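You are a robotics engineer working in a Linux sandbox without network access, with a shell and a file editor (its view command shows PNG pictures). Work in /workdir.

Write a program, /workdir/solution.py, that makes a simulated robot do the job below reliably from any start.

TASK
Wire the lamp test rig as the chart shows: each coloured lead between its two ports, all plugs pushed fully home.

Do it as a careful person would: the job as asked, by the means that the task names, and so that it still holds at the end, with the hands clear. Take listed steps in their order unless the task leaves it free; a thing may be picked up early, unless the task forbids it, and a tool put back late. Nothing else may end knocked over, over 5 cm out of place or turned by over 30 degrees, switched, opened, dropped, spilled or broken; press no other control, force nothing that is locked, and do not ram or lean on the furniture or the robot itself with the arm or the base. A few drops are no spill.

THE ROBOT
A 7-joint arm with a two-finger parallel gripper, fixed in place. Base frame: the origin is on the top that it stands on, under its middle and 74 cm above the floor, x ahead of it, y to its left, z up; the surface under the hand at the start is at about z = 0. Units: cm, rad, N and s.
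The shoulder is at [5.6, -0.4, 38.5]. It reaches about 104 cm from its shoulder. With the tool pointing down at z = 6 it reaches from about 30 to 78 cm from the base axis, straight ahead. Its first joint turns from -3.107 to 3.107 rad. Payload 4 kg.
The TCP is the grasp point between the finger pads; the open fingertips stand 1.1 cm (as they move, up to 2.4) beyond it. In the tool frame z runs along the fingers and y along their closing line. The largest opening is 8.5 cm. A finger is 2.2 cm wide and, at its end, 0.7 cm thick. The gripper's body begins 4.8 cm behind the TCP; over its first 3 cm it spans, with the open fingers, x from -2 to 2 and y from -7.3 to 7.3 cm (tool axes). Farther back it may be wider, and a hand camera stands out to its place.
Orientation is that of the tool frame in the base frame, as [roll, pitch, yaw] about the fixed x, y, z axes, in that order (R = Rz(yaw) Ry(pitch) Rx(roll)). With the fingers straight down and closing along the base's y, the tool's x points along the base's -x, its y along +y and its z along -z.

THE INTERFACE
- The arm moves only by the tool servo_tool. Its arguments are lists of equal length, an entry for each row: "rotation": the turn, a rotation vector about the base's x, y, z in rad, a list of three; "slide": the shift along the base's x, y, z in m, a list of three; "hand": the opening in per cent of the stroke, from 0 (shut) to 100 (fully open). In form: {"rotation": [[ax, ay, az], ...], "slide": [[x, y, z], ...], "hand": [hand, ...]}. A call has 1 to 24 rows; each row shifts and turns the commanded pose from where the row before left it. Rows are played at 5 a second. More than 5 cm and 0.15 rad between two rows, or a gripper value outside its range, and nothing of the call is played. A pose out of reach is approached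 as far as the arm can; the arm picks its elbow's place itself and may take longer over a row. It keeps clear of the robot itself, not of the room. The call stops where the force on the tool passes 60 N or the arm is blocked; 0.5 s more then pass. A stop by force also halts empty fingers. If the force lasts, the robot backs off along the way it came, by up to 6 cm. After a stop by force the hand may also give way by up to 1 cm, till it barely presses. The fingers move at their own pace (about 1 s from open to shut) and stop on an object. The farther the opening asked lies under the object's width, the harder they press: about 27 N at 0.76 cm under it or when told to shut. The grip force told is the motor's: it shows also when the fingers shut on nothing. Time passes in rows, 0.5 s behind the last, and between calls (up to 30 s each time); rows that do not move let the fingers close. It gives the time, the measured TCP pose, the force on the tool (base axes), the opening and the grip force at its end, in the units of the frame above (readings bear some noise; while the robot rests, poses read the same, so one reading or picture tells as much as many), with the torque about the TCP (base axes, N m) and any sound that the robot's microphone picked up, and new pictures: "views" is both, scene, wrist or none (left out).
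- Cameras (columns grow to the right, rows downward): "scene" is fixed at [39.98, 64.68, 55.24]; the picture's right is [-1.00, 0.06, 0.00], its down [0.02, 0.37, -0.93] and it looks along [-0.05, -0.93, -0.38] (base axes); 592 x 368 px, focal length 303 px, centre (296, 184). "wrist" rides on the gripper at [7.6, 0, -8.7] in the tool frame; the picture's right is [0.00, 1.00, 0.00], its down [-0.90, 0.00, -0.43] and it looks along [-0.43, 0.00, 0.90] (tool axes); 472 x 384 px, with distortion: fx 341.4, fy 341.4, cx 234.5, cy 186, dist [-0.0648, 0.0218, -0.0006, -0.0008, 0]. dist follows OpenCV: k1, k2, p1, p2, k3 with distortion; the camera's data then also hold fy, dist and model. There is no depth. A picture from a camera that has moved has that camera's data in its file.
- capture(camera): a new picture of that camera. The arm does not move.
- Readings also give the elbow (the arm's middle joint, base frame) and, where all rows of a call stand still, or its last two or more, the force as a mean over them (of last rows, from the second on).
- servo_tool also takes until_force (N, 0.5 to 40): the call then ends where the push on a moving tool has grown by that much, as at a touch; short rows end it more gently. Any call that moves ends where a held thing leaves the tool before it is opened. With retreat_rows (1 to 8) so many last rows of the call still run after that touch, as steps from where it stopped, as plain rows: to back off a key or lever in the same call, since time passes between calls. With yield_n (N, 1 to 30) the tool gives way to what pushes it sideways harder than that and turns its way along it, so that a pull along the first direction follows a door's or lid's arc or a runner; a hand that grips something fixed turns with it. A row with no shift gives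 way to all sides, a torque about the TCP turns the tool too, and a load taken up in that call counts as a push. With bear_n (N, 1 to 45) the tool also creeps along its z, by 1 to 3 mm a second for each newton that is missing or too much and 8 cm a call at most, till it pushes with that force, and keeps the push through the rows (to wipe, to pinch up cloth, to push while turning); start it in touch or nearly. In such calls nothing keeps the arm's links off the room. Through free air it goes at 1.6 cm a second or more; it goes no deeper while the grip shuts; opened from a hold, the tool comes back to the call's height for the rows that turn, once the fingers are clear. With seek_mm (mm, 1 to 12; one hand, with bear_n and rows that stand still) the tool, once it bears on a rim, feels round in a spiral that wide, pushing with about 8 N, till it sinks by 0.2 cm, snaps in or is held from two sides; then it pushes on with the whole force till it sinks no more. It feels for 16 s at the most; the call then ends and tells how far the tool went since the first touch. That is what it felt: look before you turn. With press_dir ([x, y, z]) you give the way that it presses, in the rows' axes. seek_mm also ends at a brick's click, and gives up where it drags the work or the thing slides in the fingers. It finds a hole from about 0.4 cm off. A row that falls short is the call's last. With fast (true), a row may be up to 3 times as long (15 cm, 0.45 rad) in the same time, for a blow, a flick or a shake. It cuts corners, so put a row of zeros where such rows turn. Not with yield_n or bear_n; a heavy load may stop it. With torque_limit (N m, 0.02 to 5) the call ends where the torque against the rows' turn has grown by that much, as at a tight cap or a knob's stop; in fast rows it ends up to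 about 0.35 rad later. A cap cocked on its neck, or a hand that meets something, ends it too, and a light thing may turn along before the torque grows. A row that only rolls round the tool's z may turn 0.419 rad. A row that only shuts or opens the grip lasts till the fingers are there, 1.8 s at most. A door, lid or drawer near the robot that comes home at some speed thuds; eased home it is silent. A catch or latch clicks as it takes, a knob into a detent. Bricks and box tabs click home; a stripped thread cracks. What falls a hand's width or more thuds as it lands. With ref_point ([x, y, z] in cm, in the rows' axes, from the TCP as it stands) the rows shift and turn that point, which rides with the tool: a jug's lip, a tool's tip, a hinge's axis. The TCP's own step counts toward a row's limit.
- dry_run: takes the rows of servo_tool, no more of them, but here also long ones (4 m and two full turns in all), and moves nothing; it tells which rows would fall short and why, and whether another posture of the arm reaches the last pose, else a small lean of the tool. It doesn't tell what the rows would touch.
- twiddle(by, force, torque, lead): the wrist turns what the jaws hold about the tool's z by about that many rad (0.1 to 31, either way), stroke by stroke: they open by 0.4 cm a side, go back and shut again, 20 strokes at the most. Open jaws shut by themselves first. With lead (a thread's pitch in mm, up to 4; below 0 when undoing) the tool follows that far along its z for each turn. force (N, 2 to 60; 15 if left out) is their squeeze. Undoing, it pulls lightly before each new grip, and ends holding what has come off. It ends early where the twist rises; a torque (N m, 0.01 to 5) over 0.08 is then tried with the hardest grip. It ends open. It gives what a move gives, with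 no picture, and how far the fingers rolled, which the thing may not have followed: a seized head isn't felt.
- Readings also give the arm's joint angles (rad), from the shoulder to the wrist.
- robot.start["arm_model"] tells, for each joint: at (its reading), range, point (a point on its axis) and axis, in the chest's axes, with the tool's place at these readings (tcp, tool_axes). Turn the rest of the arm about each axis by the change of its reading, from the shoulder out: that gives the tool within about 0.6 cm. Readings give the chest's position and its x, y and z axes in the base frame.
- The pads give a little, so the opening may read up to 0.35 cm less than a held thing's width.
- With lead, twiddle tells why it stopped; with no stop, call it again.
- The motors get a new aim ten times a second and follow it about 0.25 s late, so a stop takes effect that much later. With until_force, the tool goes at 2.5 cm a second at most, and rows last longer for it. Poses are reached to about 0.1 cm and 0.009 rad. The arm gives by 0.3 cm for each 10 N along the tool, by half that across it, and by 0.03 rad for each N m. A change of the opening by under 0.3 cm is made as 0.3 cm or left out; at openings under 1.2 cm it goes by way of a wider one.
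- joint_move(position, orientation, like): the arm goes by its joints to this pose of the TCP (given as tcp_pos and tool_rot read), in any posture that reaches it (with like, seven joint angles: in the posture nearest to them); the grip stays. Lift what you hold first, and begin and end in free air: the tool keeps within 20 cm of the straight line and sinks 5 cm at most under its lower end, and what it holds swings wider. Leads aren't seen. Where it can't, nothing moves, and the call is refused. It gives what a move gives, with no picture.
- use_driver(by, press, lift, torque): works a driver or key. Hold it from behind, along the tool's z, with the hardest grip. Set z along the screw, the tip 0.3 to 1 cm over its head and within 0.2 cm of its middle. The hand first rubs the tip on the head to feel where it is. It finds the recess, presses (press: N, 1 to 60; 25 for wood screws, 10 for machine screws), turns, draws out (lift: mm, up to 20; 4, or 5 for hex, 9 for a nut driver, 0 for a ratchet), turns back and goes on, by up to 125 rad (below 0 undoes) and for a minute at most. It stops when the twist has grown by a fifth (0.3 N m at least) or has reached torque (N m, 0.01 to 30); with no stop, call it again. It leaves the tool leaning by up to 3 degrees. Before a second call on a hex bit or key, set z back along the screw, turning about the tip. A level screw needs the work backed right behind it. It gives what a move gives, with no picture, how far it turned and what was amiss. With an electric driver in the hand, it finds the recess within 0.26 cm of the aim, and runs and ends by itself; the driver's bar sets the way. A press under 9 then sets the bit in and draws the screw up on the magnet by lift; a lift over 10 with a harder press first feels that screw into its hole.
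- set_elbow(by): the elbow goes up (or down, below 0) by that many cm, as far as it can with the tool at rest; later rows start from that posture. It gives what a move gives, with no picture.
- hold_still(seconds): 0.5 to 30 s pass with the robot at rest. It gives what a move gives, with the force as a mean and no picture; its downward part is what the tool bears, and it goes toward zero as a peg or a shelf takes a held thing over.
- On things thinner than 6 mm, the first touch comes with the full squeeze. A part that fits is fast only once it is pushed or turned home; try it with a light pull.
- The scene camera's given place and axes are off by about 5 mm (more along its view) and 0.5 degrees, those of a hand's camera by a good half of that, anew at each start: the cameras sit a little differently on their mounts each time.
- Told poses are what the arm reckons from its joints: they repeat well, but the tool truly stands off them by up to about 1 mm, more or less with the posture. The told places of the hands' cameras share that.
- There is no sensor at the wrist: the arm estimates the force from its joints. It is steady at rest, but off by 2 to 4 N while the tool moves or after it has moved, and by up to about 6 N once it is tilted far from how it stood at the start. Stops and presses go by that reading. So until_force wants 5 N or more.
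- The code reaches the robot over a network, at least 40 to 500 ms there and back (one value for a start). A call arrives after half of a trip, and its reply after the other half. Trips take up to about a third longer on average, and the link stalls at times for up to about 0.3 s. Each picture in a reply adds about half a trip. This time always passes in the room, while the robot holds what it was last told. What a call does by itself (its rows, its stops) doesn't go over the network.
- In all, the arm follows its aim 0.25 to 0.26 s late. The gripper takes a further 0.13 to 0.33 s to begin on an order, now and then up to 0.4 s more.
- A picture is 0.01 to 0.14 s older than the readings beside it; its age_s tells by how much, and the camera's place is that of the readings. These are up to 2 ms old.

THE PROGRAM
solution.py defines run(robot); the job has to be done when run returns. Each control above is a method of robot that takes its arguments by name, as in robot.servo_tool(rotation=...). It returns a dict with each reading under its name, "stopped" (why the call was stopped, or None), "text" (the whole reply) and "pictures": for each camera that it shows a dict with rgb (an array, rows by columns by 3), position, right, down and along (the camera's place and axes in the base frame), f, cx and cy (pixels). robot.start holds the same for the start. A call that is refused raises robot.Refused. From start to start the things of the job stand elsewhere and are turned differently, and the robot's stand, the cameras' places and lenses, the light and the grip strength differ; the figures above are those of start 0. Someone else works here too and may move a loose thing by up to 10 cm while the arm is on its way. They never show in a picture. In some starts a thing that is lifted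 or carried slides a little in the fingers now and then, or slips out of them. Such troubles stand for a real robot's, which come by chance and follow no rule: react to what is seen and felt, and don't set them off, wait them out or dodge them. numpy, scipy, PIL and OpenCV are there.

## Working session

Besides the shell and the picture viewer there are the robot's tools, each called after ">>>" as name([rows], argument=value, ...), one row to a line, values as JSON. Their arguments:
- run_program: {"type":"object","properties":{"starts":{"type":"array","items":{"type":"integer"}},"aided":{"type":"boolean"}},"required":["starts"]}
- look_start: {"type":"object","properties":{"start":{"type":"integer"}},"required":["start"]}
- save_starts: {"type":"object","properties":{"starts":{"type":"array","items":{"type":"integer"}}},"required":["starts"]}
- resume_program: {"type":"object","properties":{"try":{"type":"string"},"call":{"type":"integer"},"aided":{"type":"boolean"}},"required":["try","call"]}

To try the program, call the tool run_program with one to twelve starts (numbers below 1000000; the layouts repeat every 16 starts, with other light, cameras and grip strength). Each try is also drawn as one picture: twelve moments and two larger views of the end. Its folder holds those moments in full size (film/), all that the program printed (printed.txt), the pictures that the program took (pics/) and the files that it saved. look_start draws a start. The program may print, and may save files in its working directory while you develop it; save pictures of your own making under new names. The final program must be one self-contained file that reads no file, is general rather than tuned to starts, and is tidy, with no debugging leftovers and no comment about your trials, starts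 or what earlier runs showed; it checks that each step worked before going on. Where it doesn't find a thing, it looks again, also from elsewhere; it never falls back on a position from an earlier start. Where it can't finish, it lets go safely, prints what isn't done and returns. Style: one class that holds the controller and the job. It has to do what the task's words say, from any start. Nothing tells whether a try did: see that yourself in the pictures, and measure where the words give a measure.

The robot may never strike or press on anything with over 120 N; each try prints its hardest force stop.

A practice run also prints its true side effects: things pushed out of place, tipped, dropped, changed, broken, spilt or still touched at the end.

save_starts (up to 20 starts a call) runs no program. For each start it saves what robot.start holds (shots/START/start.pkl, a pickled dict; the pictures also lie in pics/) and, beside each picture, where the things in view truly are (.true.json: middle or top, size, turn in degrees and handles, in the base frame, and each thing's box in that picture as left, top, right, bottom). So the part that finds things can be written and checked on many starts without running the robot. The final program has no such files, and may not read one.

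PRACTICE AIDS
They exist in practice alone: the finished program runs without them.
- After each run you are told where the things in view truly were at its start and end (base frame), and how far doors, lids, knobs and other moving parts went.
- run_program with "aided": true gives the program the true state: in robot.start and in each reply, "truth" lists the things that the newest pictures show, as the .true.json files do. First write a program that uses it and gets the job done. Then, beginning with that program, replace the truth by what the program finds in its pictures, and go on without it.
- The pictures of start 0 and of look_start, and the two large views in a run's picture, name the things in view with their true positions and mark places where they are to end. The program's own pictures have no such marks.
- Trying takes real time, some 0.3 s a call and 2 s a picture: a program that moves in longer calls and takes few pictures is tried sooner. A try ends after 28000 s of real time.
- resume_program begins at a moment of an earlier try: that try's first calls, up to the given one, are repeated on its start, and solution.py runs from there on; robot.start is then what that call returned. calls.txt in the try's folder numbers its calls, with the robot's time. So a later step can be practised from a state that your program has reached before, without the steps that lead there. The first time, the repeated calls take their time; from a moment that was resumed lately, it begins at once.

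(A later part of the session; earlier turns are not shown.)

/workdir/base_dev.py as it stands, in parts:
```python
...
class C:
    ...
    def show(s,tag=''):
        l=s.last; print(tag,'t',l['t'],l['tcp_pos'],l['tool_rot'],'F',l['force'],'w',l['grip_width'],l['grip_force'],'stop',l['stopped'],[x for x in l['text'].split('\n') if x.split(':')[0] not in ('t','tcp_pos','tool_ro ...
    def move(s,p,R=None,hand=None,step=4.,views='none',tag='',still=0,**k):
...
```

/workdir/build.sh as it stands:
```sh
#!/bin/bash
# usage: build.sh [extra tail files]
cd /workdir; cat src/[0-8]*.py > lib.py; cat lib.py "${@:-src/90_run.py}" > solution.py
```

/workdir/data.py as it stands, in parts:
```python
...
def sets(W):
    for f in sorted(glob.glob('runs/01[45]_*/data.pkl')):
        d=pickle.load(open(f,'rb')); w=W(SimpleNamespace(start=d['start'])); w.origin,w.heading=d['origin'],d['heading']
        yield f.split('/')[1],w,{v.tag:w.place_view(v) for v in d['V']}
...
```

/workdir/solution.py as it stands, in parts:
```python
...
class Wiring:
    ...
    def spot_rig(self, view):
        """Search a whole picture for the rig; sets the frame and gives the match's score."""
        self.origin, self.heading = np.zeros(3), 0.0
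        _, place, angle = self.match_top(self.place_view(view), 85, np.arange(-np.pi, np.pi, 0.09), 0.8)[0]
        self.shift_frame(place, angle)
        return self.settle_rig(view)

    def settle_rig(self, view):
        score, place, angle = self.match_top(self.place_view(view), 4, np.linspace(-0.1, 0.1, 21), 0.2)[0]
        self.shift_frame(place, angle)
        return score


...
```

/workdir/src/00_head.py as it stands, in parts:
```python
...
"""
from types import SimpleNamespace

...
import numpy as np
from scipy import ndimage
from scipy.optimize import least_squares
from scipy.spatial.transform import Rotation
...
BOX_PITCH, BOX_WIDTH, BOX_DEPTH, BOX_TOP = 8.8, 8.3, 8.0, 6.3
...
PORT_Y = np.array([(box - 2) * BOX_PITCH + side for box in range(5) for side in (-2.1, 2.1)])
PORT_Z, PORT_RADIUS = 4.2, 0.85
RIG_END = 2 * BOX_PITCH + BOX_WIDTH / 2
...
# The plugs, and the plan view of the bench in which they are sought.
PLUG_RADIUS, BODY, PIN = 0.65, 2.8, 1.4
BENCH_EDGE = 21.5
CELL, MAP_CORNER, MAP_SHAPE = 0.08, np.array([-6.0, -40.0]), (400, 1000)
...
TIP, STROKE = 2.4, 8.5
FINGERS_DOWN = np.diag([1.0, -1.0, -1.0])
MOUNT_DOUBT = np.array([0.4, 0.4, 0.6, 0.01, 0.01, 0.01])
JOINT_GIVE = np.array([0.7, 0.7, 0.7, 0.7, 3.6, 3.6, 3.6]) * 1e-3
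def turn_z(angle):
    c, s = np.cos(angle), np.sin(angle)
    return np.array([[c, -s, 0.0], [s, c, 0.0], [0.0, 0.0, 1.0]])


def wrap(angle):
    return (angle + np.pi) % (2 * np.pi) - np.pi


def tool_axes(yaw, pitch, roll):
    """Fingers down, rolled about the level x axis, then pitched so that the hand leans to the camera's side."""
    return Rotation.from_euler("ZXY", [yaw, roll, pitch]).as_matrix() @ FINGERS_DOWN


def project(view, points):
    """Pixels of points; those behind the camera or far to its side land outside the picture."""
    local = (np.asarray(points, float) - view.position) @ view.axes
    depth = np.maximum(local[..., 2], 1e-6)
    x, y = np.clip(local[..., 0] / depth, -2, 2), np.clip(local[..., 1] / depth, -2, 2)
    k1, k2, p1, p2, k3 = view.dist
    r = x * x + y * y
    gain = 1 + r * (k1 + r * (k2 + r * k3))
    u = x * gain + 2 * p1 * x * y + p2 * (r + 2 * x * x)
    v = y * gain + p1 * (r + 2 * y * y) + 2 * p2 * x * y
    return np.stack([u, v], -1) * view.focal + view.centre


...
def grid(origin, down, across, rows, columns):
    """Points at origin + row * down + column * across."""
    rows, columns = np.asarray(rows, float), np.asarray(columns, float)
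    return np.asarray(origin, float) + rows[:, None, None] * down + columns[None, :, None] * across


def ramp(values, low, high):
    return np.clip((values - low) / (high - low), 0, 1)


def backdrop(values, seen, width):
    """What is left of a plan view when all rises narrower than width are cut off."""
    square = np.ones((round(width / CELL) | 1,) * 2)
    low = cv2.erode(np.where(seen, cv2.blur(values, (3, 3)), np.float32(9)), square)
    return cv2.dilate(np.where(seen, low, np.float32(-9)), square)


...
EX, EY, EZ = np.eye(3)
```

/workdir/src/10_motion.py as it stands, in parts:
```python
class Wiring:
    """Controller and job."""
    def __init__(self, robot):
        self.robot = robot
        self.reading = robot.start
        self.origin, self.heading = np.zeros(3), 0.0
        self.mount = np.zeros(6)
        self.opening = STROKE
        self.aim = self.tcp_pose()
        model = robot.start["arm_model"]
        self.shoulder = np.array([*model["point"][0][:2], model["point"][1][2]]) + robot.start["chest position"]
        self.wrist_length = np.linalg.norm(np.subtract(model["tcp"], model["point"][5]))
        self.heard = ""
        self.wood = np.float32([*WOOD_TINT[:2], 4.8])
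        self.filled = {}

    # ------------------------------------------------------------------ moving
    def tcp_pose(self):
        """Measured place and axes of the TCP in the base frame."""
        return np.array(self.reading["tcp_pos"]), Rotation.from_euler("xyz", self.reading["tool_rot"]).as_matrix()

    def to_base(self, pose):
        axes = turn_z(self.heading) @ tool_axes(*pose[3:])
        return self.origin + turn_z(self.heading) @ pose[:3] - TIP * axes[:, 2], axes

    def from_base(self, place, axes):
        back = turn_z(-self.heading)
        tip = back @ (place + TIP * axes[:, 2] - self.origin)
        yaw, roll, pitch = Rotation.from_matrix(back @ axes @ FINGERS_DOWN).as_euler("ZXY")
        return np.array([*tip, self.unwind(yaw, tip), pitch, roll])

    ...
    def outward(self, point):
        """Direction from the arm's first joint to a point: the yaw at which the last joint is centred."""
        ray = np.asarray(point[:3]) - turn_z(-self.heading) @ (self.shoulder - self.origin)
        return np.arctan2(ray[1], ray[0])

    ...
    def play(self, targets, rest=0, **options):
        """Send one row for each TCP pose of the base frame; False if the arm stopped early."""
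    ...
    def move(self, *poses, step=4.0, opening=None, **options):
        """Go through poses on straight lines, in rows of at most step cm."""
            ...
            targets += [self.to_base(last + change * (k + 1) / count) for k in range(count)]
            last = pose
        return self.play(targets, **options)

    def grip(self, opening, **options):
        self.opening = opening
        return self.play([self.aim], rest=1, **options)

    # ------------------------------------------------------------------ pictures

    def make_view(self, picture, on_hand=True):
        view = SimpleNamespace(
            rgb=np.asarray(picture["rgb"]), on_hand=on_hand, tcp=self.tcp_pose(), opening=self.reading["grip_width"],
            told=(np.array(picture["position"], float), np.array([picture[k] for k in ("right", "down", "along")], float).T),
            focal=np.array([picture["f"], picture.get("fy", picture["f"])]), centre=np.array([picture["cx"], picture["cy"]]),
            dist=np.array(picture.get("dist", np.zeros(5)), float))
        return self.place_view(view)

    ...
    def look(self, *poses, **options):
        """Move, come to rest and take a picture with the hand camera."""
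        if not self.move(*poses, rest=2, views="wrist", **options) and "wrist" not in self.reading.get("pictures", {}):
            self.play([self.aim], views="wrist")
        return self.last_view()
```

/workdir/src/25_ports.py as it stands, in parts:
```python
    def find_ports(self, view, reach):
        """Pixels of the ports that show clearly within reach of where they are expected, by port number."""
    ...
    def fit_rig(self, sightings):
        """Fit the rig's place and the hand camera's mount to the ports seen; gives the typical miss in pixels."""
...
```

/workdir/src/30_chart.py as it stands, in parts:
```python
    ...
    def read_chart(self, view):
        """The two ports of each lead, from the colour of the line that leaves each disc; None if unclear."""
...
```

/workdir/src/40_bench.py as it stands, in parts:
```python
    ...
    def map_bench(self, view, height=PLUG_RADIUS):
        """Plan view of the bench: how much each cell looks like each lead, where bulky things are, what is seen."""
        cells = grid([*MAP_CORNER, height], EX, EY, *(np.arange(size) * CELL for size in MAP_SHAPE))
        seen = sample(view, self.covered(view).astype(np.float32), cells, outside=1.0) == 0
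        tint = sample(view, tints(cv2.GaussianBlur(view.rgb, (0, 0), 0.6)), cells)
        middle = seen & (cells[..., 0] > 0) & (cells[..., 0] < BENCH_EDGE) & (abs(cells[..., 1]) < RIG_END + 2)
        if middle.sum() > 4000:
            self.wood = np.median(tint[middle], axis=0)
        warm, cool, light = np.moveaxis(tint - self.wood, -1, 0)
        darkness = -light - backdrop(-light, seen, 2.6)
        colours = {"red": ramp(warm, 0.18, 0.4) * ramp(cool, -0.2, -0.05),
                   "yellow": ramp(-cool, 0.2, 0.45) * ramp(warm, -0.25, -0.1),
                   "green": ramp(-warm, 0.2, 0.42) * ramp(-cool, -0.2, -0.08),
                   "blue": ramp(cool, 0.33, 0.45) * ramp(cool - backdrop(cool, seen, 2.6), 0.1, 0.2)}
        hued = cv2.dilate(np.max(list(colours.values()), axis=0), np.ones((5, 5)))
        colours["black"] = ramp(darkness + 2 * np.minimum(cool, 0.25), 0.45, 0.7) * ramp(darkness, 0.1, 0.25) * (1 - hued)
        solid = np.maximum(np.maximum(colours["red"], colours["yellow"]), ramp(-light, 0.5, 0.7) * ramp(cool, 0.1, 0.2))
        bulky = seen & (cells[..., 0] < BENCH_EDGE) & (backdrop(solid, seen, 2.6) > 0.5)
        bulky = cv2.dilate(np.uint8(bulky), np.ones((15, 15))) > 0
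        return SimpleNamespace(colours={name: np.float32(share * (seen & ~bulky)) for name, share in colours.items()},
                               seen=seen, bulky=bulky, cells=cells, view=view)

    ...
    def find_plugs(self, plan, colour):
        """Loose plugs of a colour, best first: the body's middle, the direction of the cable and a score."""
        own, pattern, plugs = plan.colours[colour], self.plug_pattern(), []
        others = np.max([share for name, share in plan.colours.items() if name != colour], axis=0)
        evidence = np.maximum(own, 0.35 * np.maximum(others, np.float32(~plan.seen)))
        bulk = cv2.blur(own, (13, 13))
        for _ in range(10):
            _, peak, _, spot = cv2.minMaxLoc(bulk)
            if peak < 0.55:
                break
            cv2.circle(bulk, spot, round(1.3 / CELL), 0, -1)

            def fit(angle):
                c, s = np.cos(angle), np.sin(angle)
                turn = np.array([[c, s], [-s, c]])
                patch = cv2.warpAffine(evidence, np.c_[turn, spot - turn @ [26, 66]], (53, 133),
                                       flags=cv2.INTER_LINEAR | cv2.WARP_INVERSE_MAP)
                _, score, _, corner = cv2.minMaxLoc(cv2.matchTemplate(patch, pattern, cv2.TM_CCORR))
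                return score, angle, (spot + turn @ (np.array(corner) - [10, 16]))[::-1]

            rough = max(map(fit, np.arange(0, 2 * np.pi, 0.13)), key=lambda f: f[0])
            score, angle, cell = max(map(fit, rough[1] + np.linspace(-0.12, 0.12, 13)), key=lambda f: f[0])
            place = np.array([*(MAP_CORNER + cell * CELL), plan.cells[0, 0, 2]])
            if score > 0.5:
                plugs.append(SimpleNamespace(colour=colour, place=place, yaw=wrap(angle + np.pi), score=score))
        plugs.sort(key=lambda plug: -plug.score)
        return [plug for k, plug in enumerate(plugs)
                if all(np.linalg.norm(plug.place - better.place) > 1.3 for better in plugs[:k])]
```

View /workdir/v/a.png

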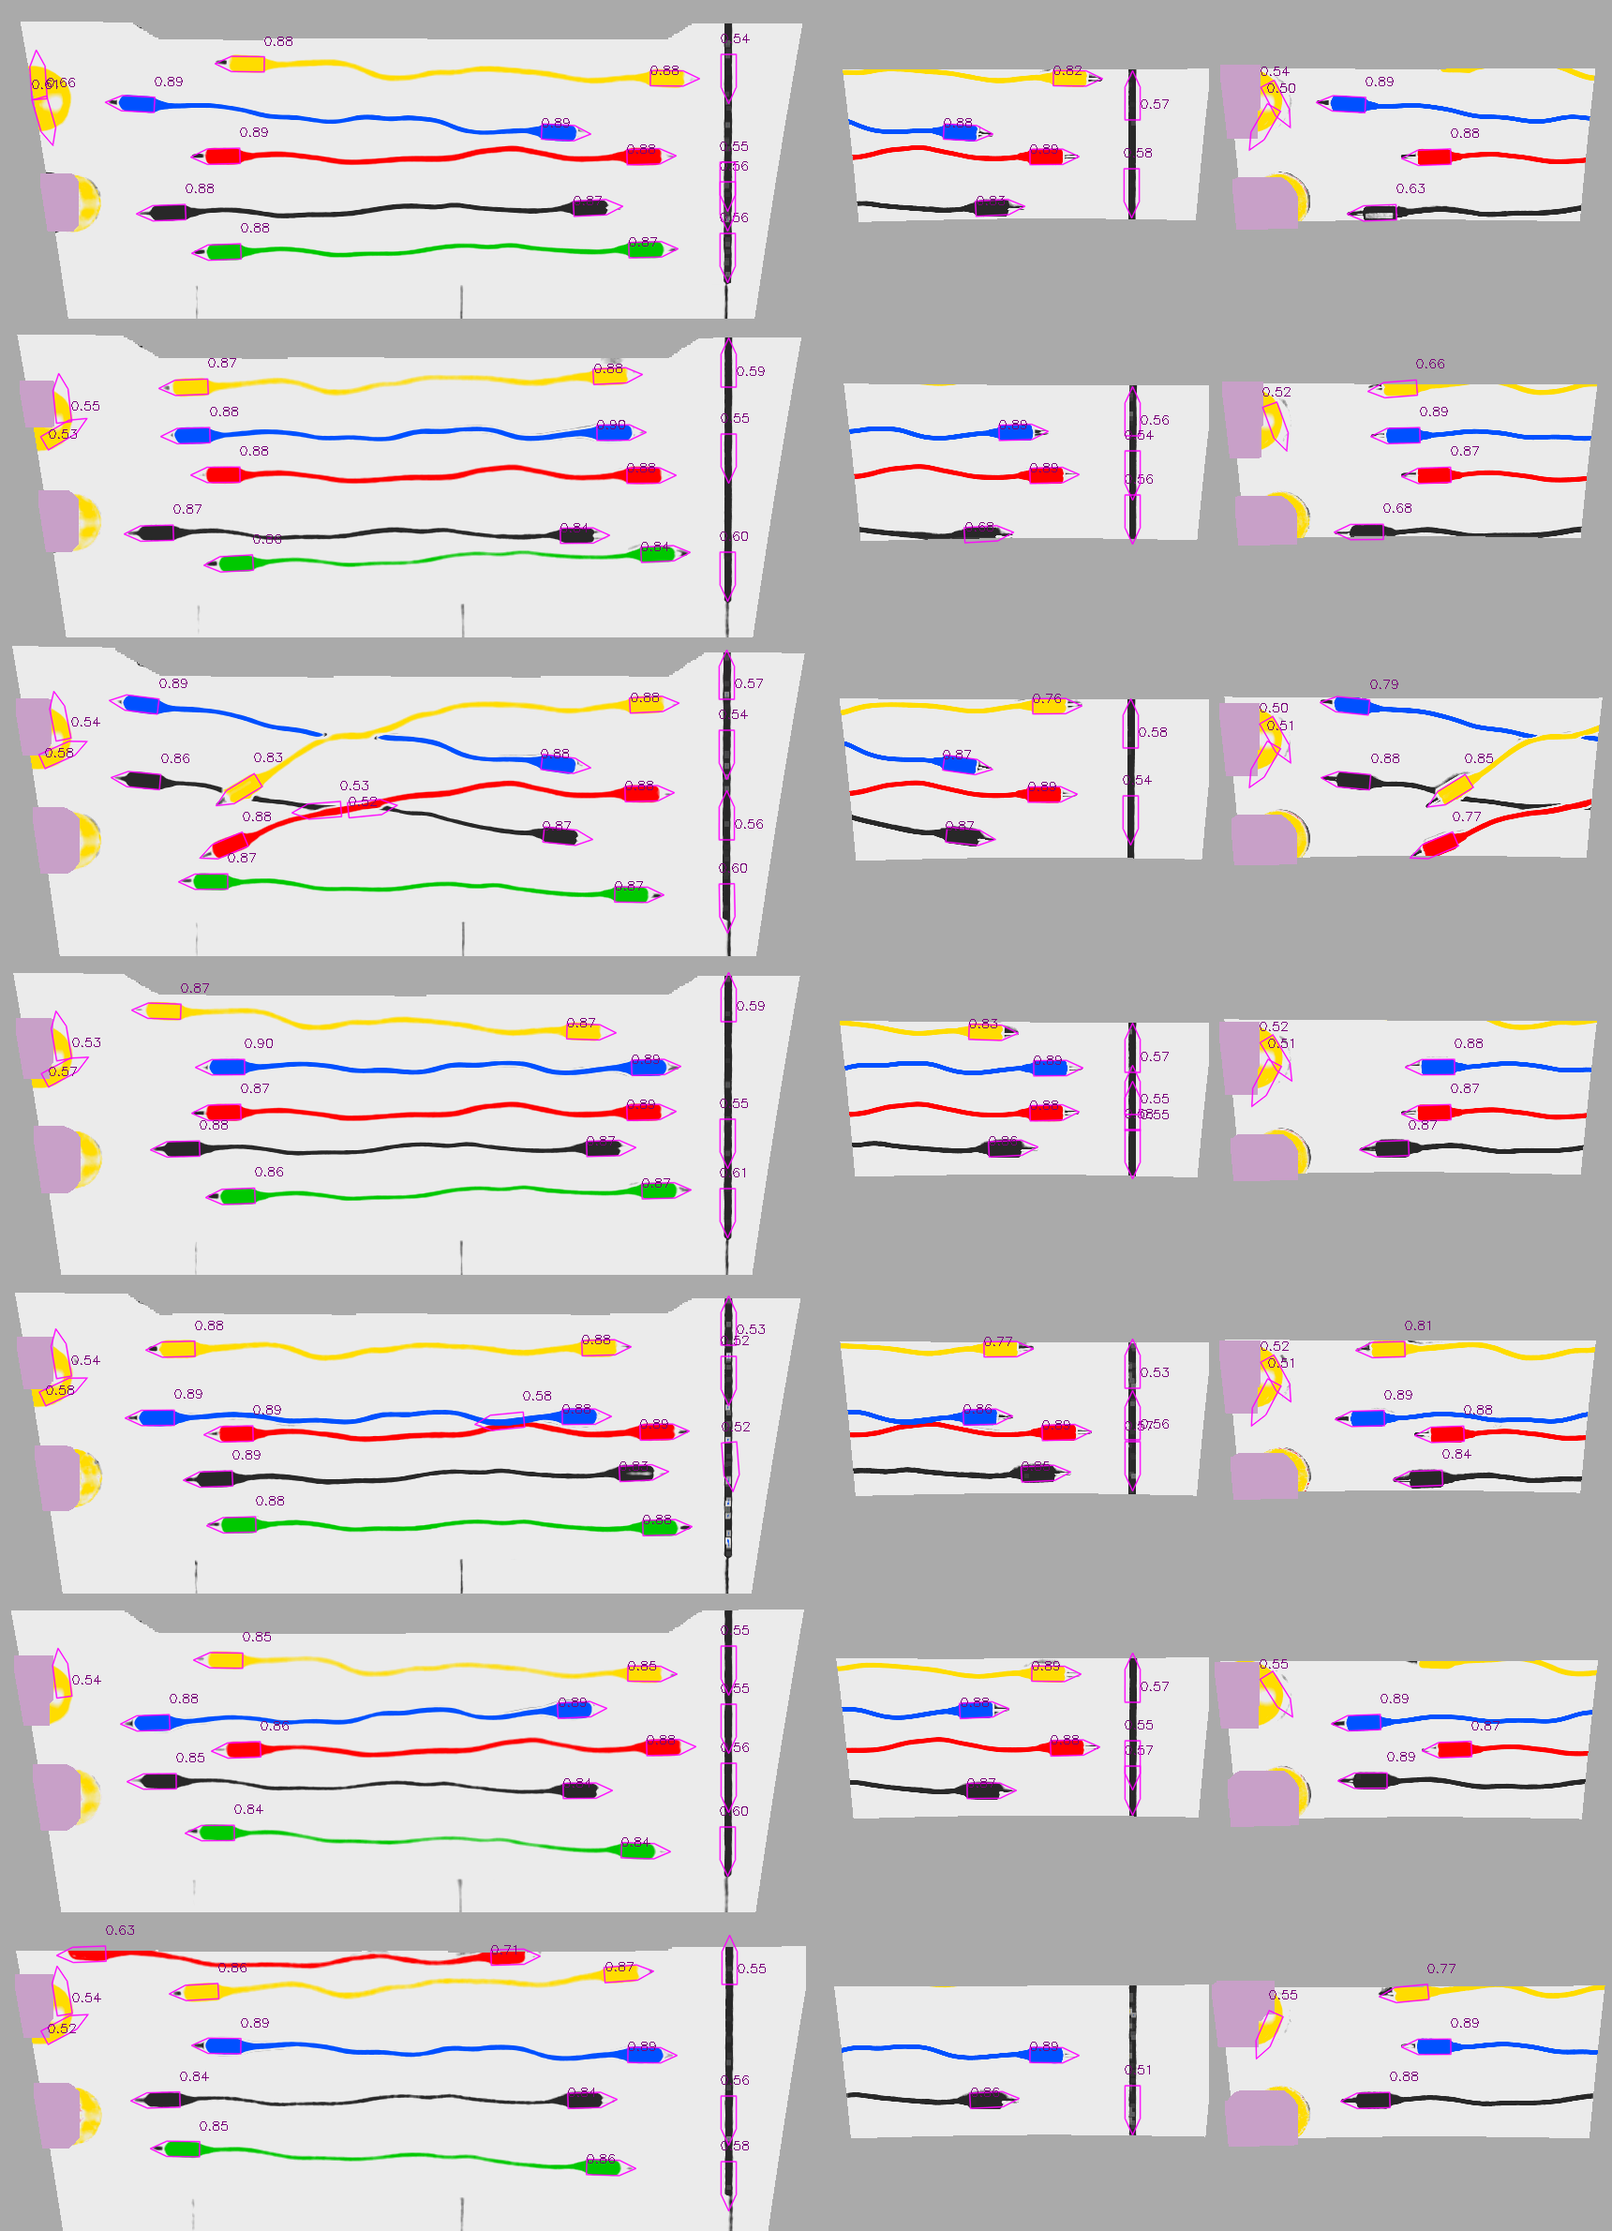

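```bash
cd /workdir && python3 - <<'E'
p='/workdir/src/40_bench.py'; s=open(p).read()
a=s.index('        colours["black"]'); b=s.index('        return SimpleNamespace(colours=')
s=s[:a]+'''        dark = ramp(darkness + 2 * np.minimum(cool, 0.25), 0.45, 0.7) * ramp(darkness, 0.1, 0.25) * (1 - hued)
        gleam = cv2.morphologyEx(dark, cv2.MORPH_CLOSE, np.ones((11, 11))) * ramp(cool, 0.1, 0.2) * (1 - hued)
        colours["black"] = np.maximum(dark, gleam)
        solid = np.max([colours["red"], colours["yellow"], ramp(-light, 0.5, 0.7) * ramp(cool, 0.1, 0.2)], axis=0)
        solid = cv2.morphologyEx(solid, cv2.MORPH_CLOSE, np.ones((7, 7)))
        cores = seen & (cells[..., 0] < BENCH_EDGE) & (backdrop(solid, seen, 3.0) > 0.5)
        bulky = (cv2.dilate(np.uint8(cores), np.ones((41, 41))) > 0) & (solid > 0.1)
'''+s[b:]
s=s.replace("if score > 0.5:","if score > 0.55:")
open(p,'w').write(s)

p='/workdir/src/00_head.py'; s=open(p).read()
s=s.replace('''MOUNT_DOUBT =''','''CAMERA_PLACE, CAMERA_LEAN = np.array([7.6, 0.0, -8.7 - TIP]), 0.445
READY_OPENING, MAX_STRETCH, MAX_TWIST = 2.3, 71.0, 2.8
MOUNT_DOUBT =''').replace("PLUG_RADIUS, BODY, PIN = 0.65, 2.8, 1.4","PLUG_RADIUS, BODY, PIN, CABLE_RADIUS, CABLE_LENGTH = 0.65, 2.8, 1.4, 0.2, 31.0")
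s=s.replace("from types import","from itertools import product\nfrom types import").replace("from scipy import ndimage\n","")
s=s.replace('''def project(''','''def level(yaw):
    return np.array([np.cos(yaw), np.sin(yaw), 0.0])


def clearance(pose, opening, points):
    """Least distance of points from the outline of the hand and its camera; below zero inside it."""
    x, y, z = ((points - pose[:3]) @ tool_axes(*pose[3:])).T
    half_x = np.interp(-z, [3.4, 3.7, 9.7, 10.0], [1.1, 2.0, 2.0, 5.7])
    half_y = np.interp(-z, [0, 1.05, 4.7, 5.2, 9.7], [*(opening / 2 + np.array([0.75, 1.45, 2.9, 3.15])), 6.9])
    hand = np.max([abs(x) - half_x, abs(y) - half_y, z], axis=0)
    camera = np.max([abs(x - 7.5) - 3.2, abs(y) - 4.5, z + 9.3], axis=0)
    return np.min(np.minimum(hand, camera), initial=np.inf)


def project(''')
open(p,'w').write(s)

p='/workdir/src/10_motion.py'; s=open(p).read()
s=s.replace('''    # ------------------------------------------------------------------ pictures
''','''    def reachable(self, pose):
        return self.stretch(pose) < MAX_STRETCH and abs(wrap(pose[3] - self.outward(pose))) < MAX_TWIST

    def rise(self, height):
        """Go straight up until the fingertips are at least this high."""
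        place, axes = self.aim
        climb = height - (place + TIP * axes[:, 2])[2]
        if climb > 0.2:
            count = int(np.ceil(climb / 4))
            self.play([(place + EZ * climb * (k + 1) / count, axes) for k in range(count)])

    def swing(self, pose):
        """Go high over the bench by the joints, into the posture with the elbow up and the wrist unwound."""
        self.rise(40)
        place, axes = self.to_base(pose)
        bearing = wrap(self.heading + self.outward(pose))
        self.reading = self.robot.joint_move(
            position=place.tolist(), orientation=Rotation.from_matrix(axes).as_euler("xyz").tolist(),
            like=[bearing, 0.6, 0, 1.3, 0, 1.2, wrap(pose[3] - self.outward(pose))])
        self.aim = self.tcp_pose()

    # ------------------------------------------------------------------ pictures

    @staticmethod
    def vantage(point, distance, yaw, slant, rise=0.2):
        """The pose that sees a point from this distance, slant off the vertical, rise above the picture's middle."""
        pitch = slant + rise - CAMERA_LEAN
        camera = point + distance * (np.sin(slant) * level(yaw) + np.cos(slant) * EZ)
        return np.array([*(camera - tool_axes(yaw, pitch, 0) @ CAMERA_PLACE), yaw, pitch, 0.0])
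''')
s=s.replace("        self.filled = {}\n","        self.chart, self.filled = {}, {}\n")
open(p,'w').write(s)
E
cat >> src/25_ports.py <<'E'

    def calibrate(self):
        """Sight the ports from several sides to measure the rig's place and the camera's mount."""
        sightings = []
        for y, distance, yaw, slant in ((0, 33, 0, 0.62), (0, 20, 0, 0.7), (-13, 20, 0, 0.7), (-11, 23, 0.7, 0.75),
                                        (13, 20, 0, 0.7), (11, 23, -0.7, 0.75)):
            view = self.look(self.vantage(np.array([0, y, PORT_Z]), distance, yaw, slant, rise=0.05))
            found = self.find_ports(view, 2.0 if len(sightings) < 12 else 1.0)
            sightings += [(view, port, pixel) for port, pixel in found.items()]
            miss = self.fit_rig(sightings) if len(sightings) >= 4 else np.inf
        return len(sightings) >= 20 and miss < 0.5
E
cat >> src/30_chart.py <<'E'

    def learn_chart(self):
        for x, y, pitch in ((-8, 0, 0.4), (-8, -6, 0.4), (-8, 6, 0.4), (-4, 0, 0.4), (-11, 0, 0.5), (-11, 0, 0.3)):
            self.chart = self.read_chart(self.look([x, y, 40, 0, pitch, 0])) or {}
            if self.chart:
                return True
        return False
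E
cat > src/50_grasp.py <<'E'

    # ------------------------------------------------------------------ planning a grasp

    def fixed_points(self, plan=None):
        """Points on all that the hand must not touch: the rig, the plugs in it and bulky things on the bench."""
        along, back = np.arange(-RIG_END, RIG_END + 0.1, 0.5), np.arange(-BOX_DEPTH, 0, 0.5)
        heights = np.linspace(0.3, BOX_TOP + 0.3, 8)
        parts = [grid(0 * EX, EY, EZ, along, heights), grid(heights[-1] * EZ, EX, EY, back[::3], along[::2]),
                 grid(RIG_END * EY, EX, EZ, back, heights), grid(-RIG_END * EY, EX, EZ, back, heights),
                 grid((BOX_TOP + 2.4) * EZ, EX, EY, [-5, -3], along[::2])]
        for port, height in product(self.filled, (-PLUG_RADIUS, PLUG_RADIUS)):
            parts.append(grid([0, PORT_Y[port], PORT_Z + height], EX, EY, [0.5, 1.5, 2.5, 3.2], [-0.65, 0.65]))
            parts.append(grid([0, PORT_Y[port], PORT_Z + height / 2], EX, EY, [4, 5], [0]))
        if plan is not None:
            spots = plan.cells[::6, ::6][plan.bulky[::6, ::6]]
            parts += [spots, spots + 3 * EZ]
        return np.concatenate([part.reshape(-1, 3) for part in parts])

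    @staticmethod
    def loose_points(plan, target):
        """Points on the leads other than the target: all of them, and those that stand higher than a cable."""
        offset = plan.cells - target.place
        along, across = offset @ level(target.yaw), abs(offset @ level(target.yaw + np.pi / 2))
        is_plug = target.radius == PLUG_RADIUS
        itself = (abs(along) < 3.6) & (across < target.radius + 0.45)
        body = (abs(along) < BODY / 2) & (across < target.radius - 0.2)
        every, high = np.zeros((2, *MAP_SHAPE), bool)
        for colour, share in plan.colours.items():
            mask = (share > 0.6) & (plan.cells[..., 0] < BENCH_EDGE)
            if colour == target.colour:
                mask &= ~itself
            elif colour == "black":
                mask &= ~(is_plug & (along < -1) & (along > -3.4) & (across < 0.4))
            mask = cv2.morphologyEx(np.uint8(mask), cv2.MORPH_OPEN, np.ones((3, 3)))
            every |= mask > 0
            high |= cv2.morphologyEx(mask, cv2.MORPH_OPEN, np.ones((10, 10))) > 0
            high |= (mask > 0) & (cv2.dilate(np.uint8(body & (mask > 0)), np.ones((45, 45))) > 0)
        return [plan.cells[::2, ::2][mask[::2, ::2]] * [1, 1, 0] for mask in (every, high)]

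    @staticmethod
    def grasp_pose(target, shift, flip, pitch, roll, opening, floor):
        """The pose that has the target between the pads and the fingertips floor above the bench, and its depth."""
        axes = tool_axes(target.yaw + flip, pitch, roll)
        lowest = 1.1 * abs(axes[2, 0]) + (opening / 2 + 0.72) * abs(axes[2, 1])
        depth = (floor + lowest - target.radius) / axes[2, 2]
        middle = target.place * [1, 1, 0] + target.radius * EZ + shift * level(target.yaw)
        return np.array([*(middle + depth * axes[:, 2]), target.yaw + flip, pitch, roll]), depth

    def best_grasp(self, plan, target, options, least_depth, accept=lambda grasp: True):
        """The first of the options (shift, flip, pitch, roll, opening, floor) that is in reach and touches nothing."""
        near = lambda points, reach: points[np.linalg.norm((points - target.place)[:, :2], axis=1) < reach]
        fixed = near(self.fixed_points(plan), 18)
        every, high = (near(points, 5) for points in self.loose_points(plan, target))
        for option in options:
            pose, depth = self.grasp_pose(target, *option)
            opening, floor = option[4:]
            if depth < least_depth or clearance(pose, opening, fixed) < 0.3 or not self.reachable(pose):
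                continue
            shadow = np.array([*pose[:2], 0, pose[3], 0, 0])
            if clearance(shadow, opening, (high if floor > 2 * CABLE_RADIUS else every) + 0.1 * EZ) < -0.05:
                continue
            grasp = SimpleNamespace(target=target, option=option, pose=pose, opening=opening, depth=depth)
            if accept(grasp):
                return grasp
        return None

    def plugging_grasp(self, plan, plug, port):
        """A firm grasp with which the plug can be pushed into the port."""
        def fits(grasp):
            held = tool_axes(*grasp.pose[3:]).T @ (plug.place - grasp.pose[:3])
            home = self.socket_pose(port, held, grasp.pose[4], -PIN)
            return (clearance(home, READY_OPENING, self.fixed_points()) > 0.25
                    and self.reachable(self.socket_pose(port, held, grasp.pose[4], 1.5)))

        options = sorted(product((0.15, 0.45), (0.0,), (0, 0.1, -0.08, 0.2, 0.28, 0.35), np.linspace(-0.24, 0.24, 13),
                                 (2.3, 1.9), (0.1,)), key=lambda o: o[0] + abs(o[2]) + 1.5 * abs(o[3]) - 0.2 * o[4])
        underneath = np.array([*plug.place[:2], 0, plug.yaw, 0, 0]) + [*(0.8 * level(plug.yaw)), 0, 0, 0]
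        if clearance(underneath, 0.0, self.loose_points(plan, plug)[0] + 0.1 * EZ) < -0.05:
            return None
        return self.best_grasp(plan, plug, options, 0.15, fits)

    def shifting_grasp(self, plan, plug):
        """Any grasp that will do to carry the plug to a better spot."""
        options = sorted(product((0, 0.6, -0.6, 1.2, -1.2, 1.7, -1.7), (0.0, np.pi), (0, 0.2, -0.2, 0.4, -0.4),
                                 np.linspace(-0.42, 0.42, 13), (2.3, 1.8), (0.08, 0.46)),
                         key=lambda o: 0.3 * abs(o[0]) + 0.05 * o[1] + abs(o[2]) + 1.5 * abs(o[3]) - 0.1 * o[4] + o[5])
        return self.best_grasp(plan, plug, options, -0.08)

    def cable_grasp(self, plan, plug):
        """A pinch on the plug's cable, as near to the plug as there is room."""
        mask = plan.colours[plug.colour] > 0.6
        spots = plan.cells[mask & (plan.cells[..., 0] < BENCH_EDGE - 1)][:, :2]
        place, heading = plug.place[:2] + 2.4 * level(plug.yaw)[:2], plug.yaw
        options = sorted(product((0.0,), (0.0, np.pi), (0, 0.15, -0.15), (0, 0.08, -0.08), (1.6,), (0.02,)),
                         key=lambda o: 0.05 * o[1] + abs(o[2]) + 2 * abs(o[3]))
        for length in range(1, 22):
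            ahead = spots - place
            ahead = ahead[(abs(np.linalg.norm(ahead, axis=1) - 1) < 0.15) & (ahead @ level(heading)[:2] > 0.75)]
            if len(ahead) > 3:
                heading = np.arctan2(*ahead.mean(axis=0)[::-1])
            place = place + level(heading)[:2]
            if len(ahead) > 3:
                piece = SimpleNamespace(colour=plug.colour, place=np.array([*place, CABLE_RADIUS]), yaw=heading,
                                        radius=CABLE_RADIUS, length=length)
                grasp = self.best_grasp(plan, piece, options, -0.05)
                if grasp:
                    return grasp
        return None

    def anchor(self, colour):
        """Where the cable leaves the lead's plug that is in the rig already, or None."""
        return next((np.array([BODY + 1, PORT_Y[port], PORT_Z]) for port, lead in self.filled.items() if lead == colour), None)

    def parking_spot(self, plan, plug):
        """A free place near the plug, within its cable's reach, where it can be taken from straight above."""
        every = self.loose_points(plan, plug)[0] + 0.1 * EZ
        fixed, anchor, spots = self.fixed_points(plan), self.anchor(plug.colour), []
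        yaw = self.outward(plug.place) + np.clip(wrap(plug.yaw - self.outward(plug.place)), -2.2, 2.2)
        for x, y in product(np.arange(6, BENCH_EDGE - 3, 0.5), np.arange(-RIG_END, RIG_END, 1.0)):
            pose = np.array([x, y, 0, yaw, 0, 0])
            distance = np.linalg.norm((pose[:3] - plug.place)[:2])
            slack = anchor is None or np.linalg.norm(pose[:3] + 2.4 * level(yaw) - anchor) < CABLE_LENGTH - 5
            if distance < 14 and slack and self.stretch(pose) < MAX_STRETCH - 1:
                room = min(clearance(pose + [*(k * level(yaw)), 0, 0, 0], 2.3, every) for k in (-0.8, 1.0))
                room = min(room, clearance(pose, 2.3, fixed) - 1.2, 1.0)
                spots.append((room - 0.06 * distance, pose))
        return max(spots, key=lambda spot: spot[0])[1] if spots else None
E
cat > src/60_handle.py <<'E'

    # ------------------------------------------------------------------ taking and putting down

    @staticmethod
    def backed(pose, distance):
        """The pose drawn back along the fingers."""
        return pose - [*(distance * tool_axes(*pose[3:])[:, 2]), 0, 0, 0]

    def find_again(self, view, plug, reach):
        """The plan view of a new picture, and in it the plug that is within reach of where it was."""
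        plan = self.map_bench(view)
        near = [other for other in self.find_plugs(plan, plug.colour)
                if np.linalg.norm(other.place - plug.place) < reach and other.score > 0.62]
        return plan, near[0] if near else None

    def take(self, grasp):
        """Look once more, reach down and close on the target; True if it is held."""
        target, pose = grasp.target, grasp.pose
        view = self.look(self.backed(pose, 7.5), opening=grasp.opening)
        if target.radius == PLUG_RADIUS:
            _, seen = self.find_again(view, target, 0.8)
            if seen is None or abs(wrap(seen.yaw - target.yaw)) > 0.3:
                self.log("moved")
                return False
            self.log("refine", (seen.place - target.place) @ turn_z(target.yaw), wrap(seen.yaw - target.yaw), seen.score)
        self.move(self.backed(pose, 1.5), step=1.0, until_force=8) and self.move(pose, step=0.25, until_force=6, rest=1)
        short = self.pose()[2] - pose[2]
        if short < 0.25:
            self.grip(0.0, views="wrist")
            self.log("grip", short, self.reading["grip_width"], self.reading["grip_force"])
            if self.holds(target.radius):
                return True
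        self.log("take failed", short, self.reading["stopped"])
        self.let_go(grasp.opening)
        return False

    def holds(self, radius):
        width = self.reading["grip_width"]
        return 1.0 < width < 1.5 if radius == PLUG_RADIUS else 0.06 < width < 0.6

    def let_go(self, opening=READY_OPENING):
        self.grip(opening)
        self.move(self.backed(self.from_base(*self.aim), 5), step=1.5, until_force=15)
        self.rise(11)

    def lift(self, pose, height):
        return self.move(self.backed(pose, (height - pose[2]) / -tool_axes(*pose[3:])[2, 2]), step=1.0, until_force=12)

    def put_down(self, grasp, spot):
        """Lay what is held on the bench, its middle at spot (x, y, z, yaw), and let go."""
        shift, flip, pitch = grasp.option[:3]
        there = SimpleNamespace(place=spot[:3], yaw=spot[3], radius=grasp.target.radius)
        pose, depth = self.grasp_pose(there, shift, flip, pitch, 0.0, 1.4, 0.1)
        pose[2] += max(depth - grasp.depth, 0)
        above = np.array([*pose[:2], max(self.pose()[2], pose[2]), *pose[3:]])
        if self.move(above, step=1.0, until_force=12):
            self.move(pose, step=0.4, until_force=6)
        self.let_go()

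    def shift_plug(self, plan, plug):
        grasp, spot = self.shifting_grasp(plan, plug), self.parking_spot(plan, plug)
        if grasp is None or spot is None:
            return False
        self.log("shift", np.array(grasp.option), spot)
        if self.take(grasp):
            self.lift(grasp.pose, 3.0 if plug.place[0] > 6 else 1.0)
            self.put_down(grasp, spot)
        return True

    def pull_cable(self, plan, plug):
        """Draw a plug that cannot be taken into the open by its cable."""
        grasp = self.cable_grasp(plan, plug)
        if grasp is None:
            return False
        piece, anchor = grasp.target, self.anchor(plug.colour)
        goal = piece.place + 6 * level(piece.yaw) + 5 * EX
        goal = np.array([np.clip(goal[0], 12, BENCH_EDGE - 2), np.clip(goal[1], -RIG_END + 2, RIG_END - 2), 0])
        if anchor is not None:
            goal = anchor + (goal - anchor) * min(1, (CABLE_LENGTH - 4 - piece.length) / np.linalg.norm(goal - anchor))
        self.log("pull", piece.place, piece.length, goal)
        if self.take(grasp):
            self.lift(grasp.pose, 1.5)
            self.put_down(grasp, np.array([*goal, np.arctan2(*(goal - plug.place)[1::-1])]))
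        return True
E
cat > src/70_insert.py <<'E'

    # ------------------------------------------------------------------ plugging in

    @staticmethod
    def socket_pose(port, held, pitch, gap):
        """The pose that has the pin's tip gap in front of a port; held is the body's middle in the tool frame."""
        middle = np.array([gap + PIN + BODY / 2, PORT_Y[port], PORT_Z])
        return np.array([*(middle - tool_axes(0, pitch, 0) @ held), 0, pitch, 0])

    def give(self, point, force):
        """Shift of a point and turn of the tool, in the base frame, as the joints yield to a force there."""
        model = self.robot.start["arm_model"]
        turn, shift, columns = np.eye(3), np.array(self.reading["chest position"], float), []
        for pivot, axis, rest, angle in zip(model["point"], model["axis"], model["at"], self.reading["joint angles"]):
            columns.append([*np.cross(turn @ axis, point - turn @ pivot - shift) / 100, *turn @ axis])
            joint = Rotation.from_rotvec(np.multiply(axis, angle - rest)).as_matrix()
            turn, shift = turn @ joint, shift + turn @ (pivot - joint @ pivot)
        jacobian = np.transpose(columns)
        twist = jacobian @ (JOINT_GIVE * (force @ jacobian[:3]))
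        return 100 * twist[:3], twist[3:]

    def press(self, line, held, force):
        """Push along the port's axis with about this force, aiming off by as much as the arm will yield."""
        place, axes = self.to_base(np.array([self.pose()[0], *line[1:]]))
        inward = -turn_z(self.heading) @ EX
        pin = place + axes @ (held + TIP * EZ) + inward * (BODY / 2 + PIN / 2)
        shift, turn = self.give(pin, force * inward)
        turn = Rotation.from_rotvec(turn).as_matrix()
        self.play([(pin + shift + turn @ (place - pin), turn @ axes)], rest=2)
        return self.reading["force"] @ -inward

    def insert(self, port, held, pitch):
        touch = self.socket_pose(port, held, pitch, 0.0)
        self.look(self.socket_pose(port, held, pitch, 1.5))
        self.log("standoff", self.pose() - self.socket_pose(port, held, pitch, 1.5), self.held_truth(held))
        self.look(self.socket_pose(port, held, pitch, 0.4), step=0.5)
        error = self.pose() - self.socket_pose(port, held, pitch, 0.4)
        error[0] = 0
        self.move(self.socket_pose(port, held, pitch, -0.35) - error, step=0.15, until_force=6, rest=2, views="wrist")
        self.log("touch", error, self.pose() - touch, self.reading["force"], self.reading["stopped"])
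        self.heard, trace = "", []
        line = touch - error
        for force in (6, 8, 11, 14, 17, 20, 22, 24):
            felt = self.press(line, held, force)
            depth = touch[0] - self.pose()[0]
            trace.append(f"{force}:{felt:.0f}/{depth:.2f}")
            if "snap" in self.heard or (force == 8 and depth < 0.3):
                break
        home = "snap" in self.heard
        if home:
            felt = self.press(line, held, 18)
            trace.append(f"snap:{felt:.0f}/{touch[0] - self.pose()[0]:.2f}")
        self.log(" ".join(trace), self.pose() - touch, self.reading["force"])
        self.press(line, held, 0)
        return home

    def plug_in(self, grasp, port):
        if not self.take(grasp):
            return False
        pose = self.pose()
        axes = tool_axes(*pose[3:])
        middle = grasp.target.place - axes[:, 1] * (axes[:, 1] @ (grasp.target.place - pose[:3]))
        middle += axes[:, 2] * (PLUG_RADIUS - middle[2]) / axes[2, 2]
        held, pitch = axes.T @ (middle - pose[:3]), pose[4]
        self.log("held", held, self.held_truth(held))
        front = self.socket_pose(port, held, pitch, 3.5)
        carried = (self.lift(grasp.pose, 7.3) and self.move([*front[:2], 7.3, *front[3:]], step=1.0, until_force=12)
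                   and self.move(front, step=1.0, until_force=8, rest=2, views="wrist"))
        self.log("front", carried, self.reading["stopped"], self.reading["grip_width"])
        if carried and self.holds(PLUG_RADIUS) and self.insert(port, held, pitch):
            self.filled[port] = grasp.target.colour
            self.grip(READY_OPENING)
            self.move(self.pose() + [0.8, 0, 0, 0, 0, 0], step=0.4, views="wrist")
            self.let_go()
            return True
        if self.holds(PLUG_RADIUS):
            self.move(front, step=0.5, until_force=20)
            self.put_down(grasp, np.array([9, PORT_Y[port], 0, 0]))
        else:
            self.let_go()
        return False
E
cat > src/80_job.py <<'E'

    # ------------------------------------------------------------------ the job

    def open_ports(self, colour):
        return [port for port in self.chart[colour] if port not in self.filled]

    def survey(self):
        """Plan view of the whole bench, and the loose plugs of each unfinished lead."""
        self.rise(11)
        plan = self.map_bench(self.look(self.vantage(np.array([10.0, 0, 0]), 48, 0, 0.08), opening=READY_OPENING))
        return plan, {colour: self.find_plugs(plan, colour)[:len(self.open_ports(colour))]
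                      for colour in self.chart if self.open_ports(colour)}

    def choose(self, plan, plugs):
        """The next plug and its port: finish a begun lead, else clear the bench from the rig outward."""
        def urgency(colour):
            first, second = self.chart[colour]
            nearest = min(plug.place[0] for plug in plugs[colour])
            long_loop = abs(PORT_Y[first] - PORT_Y[second]) < 10 and nearest > 6
            return nearest + 10 * long_loop - 30 * (len(self.open_ports(colour)) == 1) + 4 * self.setbacks[colour]

        colour = min((colour for colour in plugs if plugs[colour]), key=urgency)
        ends, ports = sorted(plugs[colour], key=lambda plug: plug.place[1]), self.open_ports(colour)
        if len(ends) == 1:
            return ends[0], min(ports, key=lambda port: abs(PORT_Y[port] - ends[0].place[1]))

        def merit(k):
            stretch = np.linalg.norm(ends[1 - k].place[:2] - [8, PORT_Y[ports[k]]])
            ease = 2 if self.plugging_grasp(plan, ends[k], ports[k]) else 1 if self.shifting_grasp(plan, ends[k]) else 0
            return stretch + 15 * ease

        k = max((0, 1), key=merit)
        return ends[k], ports[k]

    def step(self):
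        wide, plugs = self.survey()
        plug, port = self.choose(wide, plugs)
        plan, plug = self.find_again(self.look(self.vantage(plug.place, 24, self.outward(plug.place), 0.0)), plug, 3.0)
        if plug is None:
            self.log("lost")
            return
        self.log("==", plug.colour, port, plug.place, plug.yaw, plug.score)
        grasp = self.plugging_grasp(plan, plug, port)
        if grasp:
            self.log("grasp", np.array(grasp.option), grasp.depth)
            done = self.plug_in(grasp, port)
        else:
            done = False
            self.shift_plug(self.merge(wide, plan), plug) or self.pull_cable(self.merge(wide, plan), plug) or self.log("stuck")
        self.setbacks[plug.colour] = 0 if done else self.setbacks[plug.colour] + 1

    @staticmethod
    def merge(wide, close):
        """The close plan view, filled in from the wide one."""
        return SimpleNamespace(
            colours={name: np.where(close.seen, close.colours[name], share) for name, share in wide.colours.items()},
            seen=wide.seen | close.seen, bulky=wide.bulky | close.bulky, cells=close.cells, view=close.view)

    def run(self):
        self.spot_rig(self.make_view(self.robot.start["pictures"]["scene"], on_hand=False))
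        overview = np.array([6.0, 0, 40, 0, 0, 0])
        self.swing(overview)
        self.settle_rig(self.look(overview))
        self.log("chart", self.learn_chart(), "cal", self.calibrate(), self.mount)
        self.setbacks = dict.fromkeys(self.chart, 0)
        for _ in range(25):
            if len(self.filled) == len(PORT_Y):
                break
            self.step()
        self.survey()
        self.log("filled", self.filled)
E
sed -i 's/plugs.append(SimpleNamespace(colour=colour, place=place, yaw=wrap(angle + np.pi), score=score))/plugs.append(SimpleNamespace(colour=colour, place=place, yaw=wrap(angle + np.pi), score=score,\n                                             radius=PLUG_RADIUS))/' src/40_bench.py
cat > src/dev_run.py <<'E'

    def log(self, *a):
        s = " ".join(f"{x:.2f}" if isinstance(x, (float, np.floating)) else str(x) for x in a)
        with open("log.txt", "a") as f: f.write(f"[{self.reading['t']:.0f} #{len(VIEWS)}] {s}\n")
        if a[0] in ("filled",): print(s)

    def held_truth(self, held):
        T = self.reading.get("truth")
        if not T: return ""
        T = T["things"] if isinstance(T, dict) else T
        place, axes = self.tcp_pose()
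        P = [(axes.T @ (np.array(t["centre"]) - place) - TIP * EZ, t) for t in T if "banana" in t["name"]]
        if not P: return ""
        p, t = min(P, key=lambda x: np.linalg.norm(x[0]))
        return f"true {p} tilt {t.get('tilt')}"


import pickle, traceback
np.set_printoptions(precision=2, suppress=True, linewidth=200)
VIEWS = []
_make = Wiring.make_view
def _spy(self, picture, on_hand=True):
    v = _make(self, picture, on_hand); v.truth = self.reading.get("truth"); v.filled = dict(self.filled); v.t = self.reading["t"]; VIEWS.append(v); return v
Wiring.make_view = _spy
_play = Wiring.play
def _spy2(self, *a, **k):
    ok = _play(self, *a, **k)
    if not ok: self.log("   STOP", self.reading["stopped"][:90], self.pose(), self.reading["force"])
    return ok
Wiring.play = _spy2
def run(robot):
    w = Wiring(robot)
    try:
        w.run()
    finally:
        pickle.dump(dict(V=VIEWS, origin=w.origin, heading=w.heading, mount=w.mount, chart=w.chart, start={k: v for k, v in robot.start.items() if k != "pictures"}), open("data.pkl", "wb"))
E
./build.sh src/dev_run.py; cat > t_plan.py <<'E'
from solution import *; from data import *
import time
for n,w,V in sets(Wiring):
    cal(w,V); w.chart={'red': [0, 2], 'black': [1, 5], 'yellow': [3, 6], 'blue': [4, 9], 'green': [7, 8]}
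    plan=w.map_bench(V['survey']); print(n)
    for c in w.chart:
        for p in w.find_plugs(plan,c)[:2]:
            t=time.time(); port=w.chart[c][int(p.place[1]>0)]; g=w.plugging_grasp(plan,p,port); s='A'
            if not g: g=w.shifting_grasp(plan,p); s=f'B {w.parking_spot(plan,p)}'
            if not g: g=w.cable_grasp(plan,p); s='C'
            if s!='A' or abs(g.option[2])+abs(g.option[3])>0.01: print('  ',c,p.place[:2],s,g and np.array(g.option),g and f'{g.depth:.2f}',f'{time.time()-t:.1f}s')
E
python3 t_plan.py
```

```text
014_start1
   red [10.54 19.68] A [0.15 0.   0.1  0.   2.3  0.1 ] 0.44 0.0s
   black [14.91 15.12] A [0.15 0.   0.1  0.   2.3  0.1 ] 0.44 0.0s
   yellow [  2.63 -14.08] B [ 10.   -21.75   0.     1.56   0.     0.  ] [0.   0.   0.   0.35 2.3  0.08] -0.08 0.2s
   yellow [ 3.85 21.68] A [ 0.15  0.    0.1  -0.16  1.9   0.1 ] 0.18 0.0s
   green [18.48 19.84] B [ 7.5  17.25  0.   -1.46  0.    0.  ] [0.   0.   0.2  0.14 2.3  0.08] 0.10 0.2s
015_start16
   black [15.67 14.08] A [ 0.15  0.    0.   -0.12  1.9   0.1 ] 0.35 0.0s
   yellow [ 2.06 16.81] C None None 0.7s
   yellow [  3.01 -18.88] B [ 11.   -20.75   0.     1.54   0.     0.  ] [0.   0.   0.   0.28 1.8  0.08] 0.13 0.2s
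015_start20
   yellow [ 2.9  19.93] B [ 7.5  17.25  0.   -1.32  0.    0.  ] [ 0.    0.    0.   -0.28  1.8   0.08] 0.13 0.2s
   yellow [ 10.06 -14.38] B [ 14.   -21.75   0.     2.12   0.     0.  ] [ 0.    0.    0.   -0.    2.3   0.46] 0.19 0.3s
   blue [  2.89 -23.13] B [ 13.5  -21.75   0.     1.45   0.     0.  ] [ 0.    0.   -0.4  -0.    2.3   0.08] 0.15 0.2s
   green [19.11 18.64] A [0.15 0.   0.2  0.   2.3  0.1 ] 0.34 0.0s
015_start23
   yellow [ 3.62 14.55] A [ 0.15  0.    0.   -0.2   1.9   0.1 ] 0.22 0.0s
   yellow [  1.86 -21.21] C None None 0.7s
015_start24
   red [10.58 20.8 ] A [0.15 0.   0.1  0.04 2.3  0.1 ] 0.37 0.0s
   red [ 10.74 -15.04] B [ 18.   -21.75   0.     1.6    0.     0.  ] [ 0.    0.    0.   -0.    2.3   0.46] 0.19 0.3s
   black [14.08 19.05] A [0.15 0.   0.2  0.   2.3  0.1 ] 0.34 0.0s
   yellow [ 3.39 15.84] A [ 0.15  0.    0.   -0.24  1.9   0.1 ] 0.16 0.0s
   yellow [  3.5  -19.99] A [0.15 0.   0.   0.2  1.9  0.1 ] 0.22 0.0s
   blue [ 9.27 14.16] B [ 7.5  17.25  0.   -1.43  0.    0.  ] [ 0.    0.    0.   -0.    2.3   0.46] 0.19 0.2s
   green [18.74 21.04] B [ 7.5  18.25  0.   -1.45  0.    0.  ] [0.   0.   0.4  0.07 2.3  0.08] 0.01 0.1s
015_start28
   yellow [ 4.01 19.76] A [ 0.15  0.    0.   -0.16  2.3   0.1 ] 0.26 0.0s
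   yellow [  2.87 -15.92] B [  6.5  -15.75   0.     1.56   0.     0.  ] [0.   0.   0.   0.28 1.8  0.08] 0.13 0.2s
015_start31
   red [1.   8.08] C None None 0.7s
   black [13.21 14.64] A [0.15 0.   0.   0.04 2.3  0.1 ] 0.48 0.0s
   yellow [ 2.42 17.76] C None None 0.6s
   yellow [  3.97 -17.99] A [0.15 0.   0.   0.2  2.3  0.1 ] 0.18 0.0s
   blue [ 9.35 19.76] A [0.15 0.   0.1  0.   2.3  0.1 ] 0.44 0.0s
   green [18.94 16.24] A [0.15 0.   0.2  0.08 2.3  0.1 ] 0.19 0.0s
```

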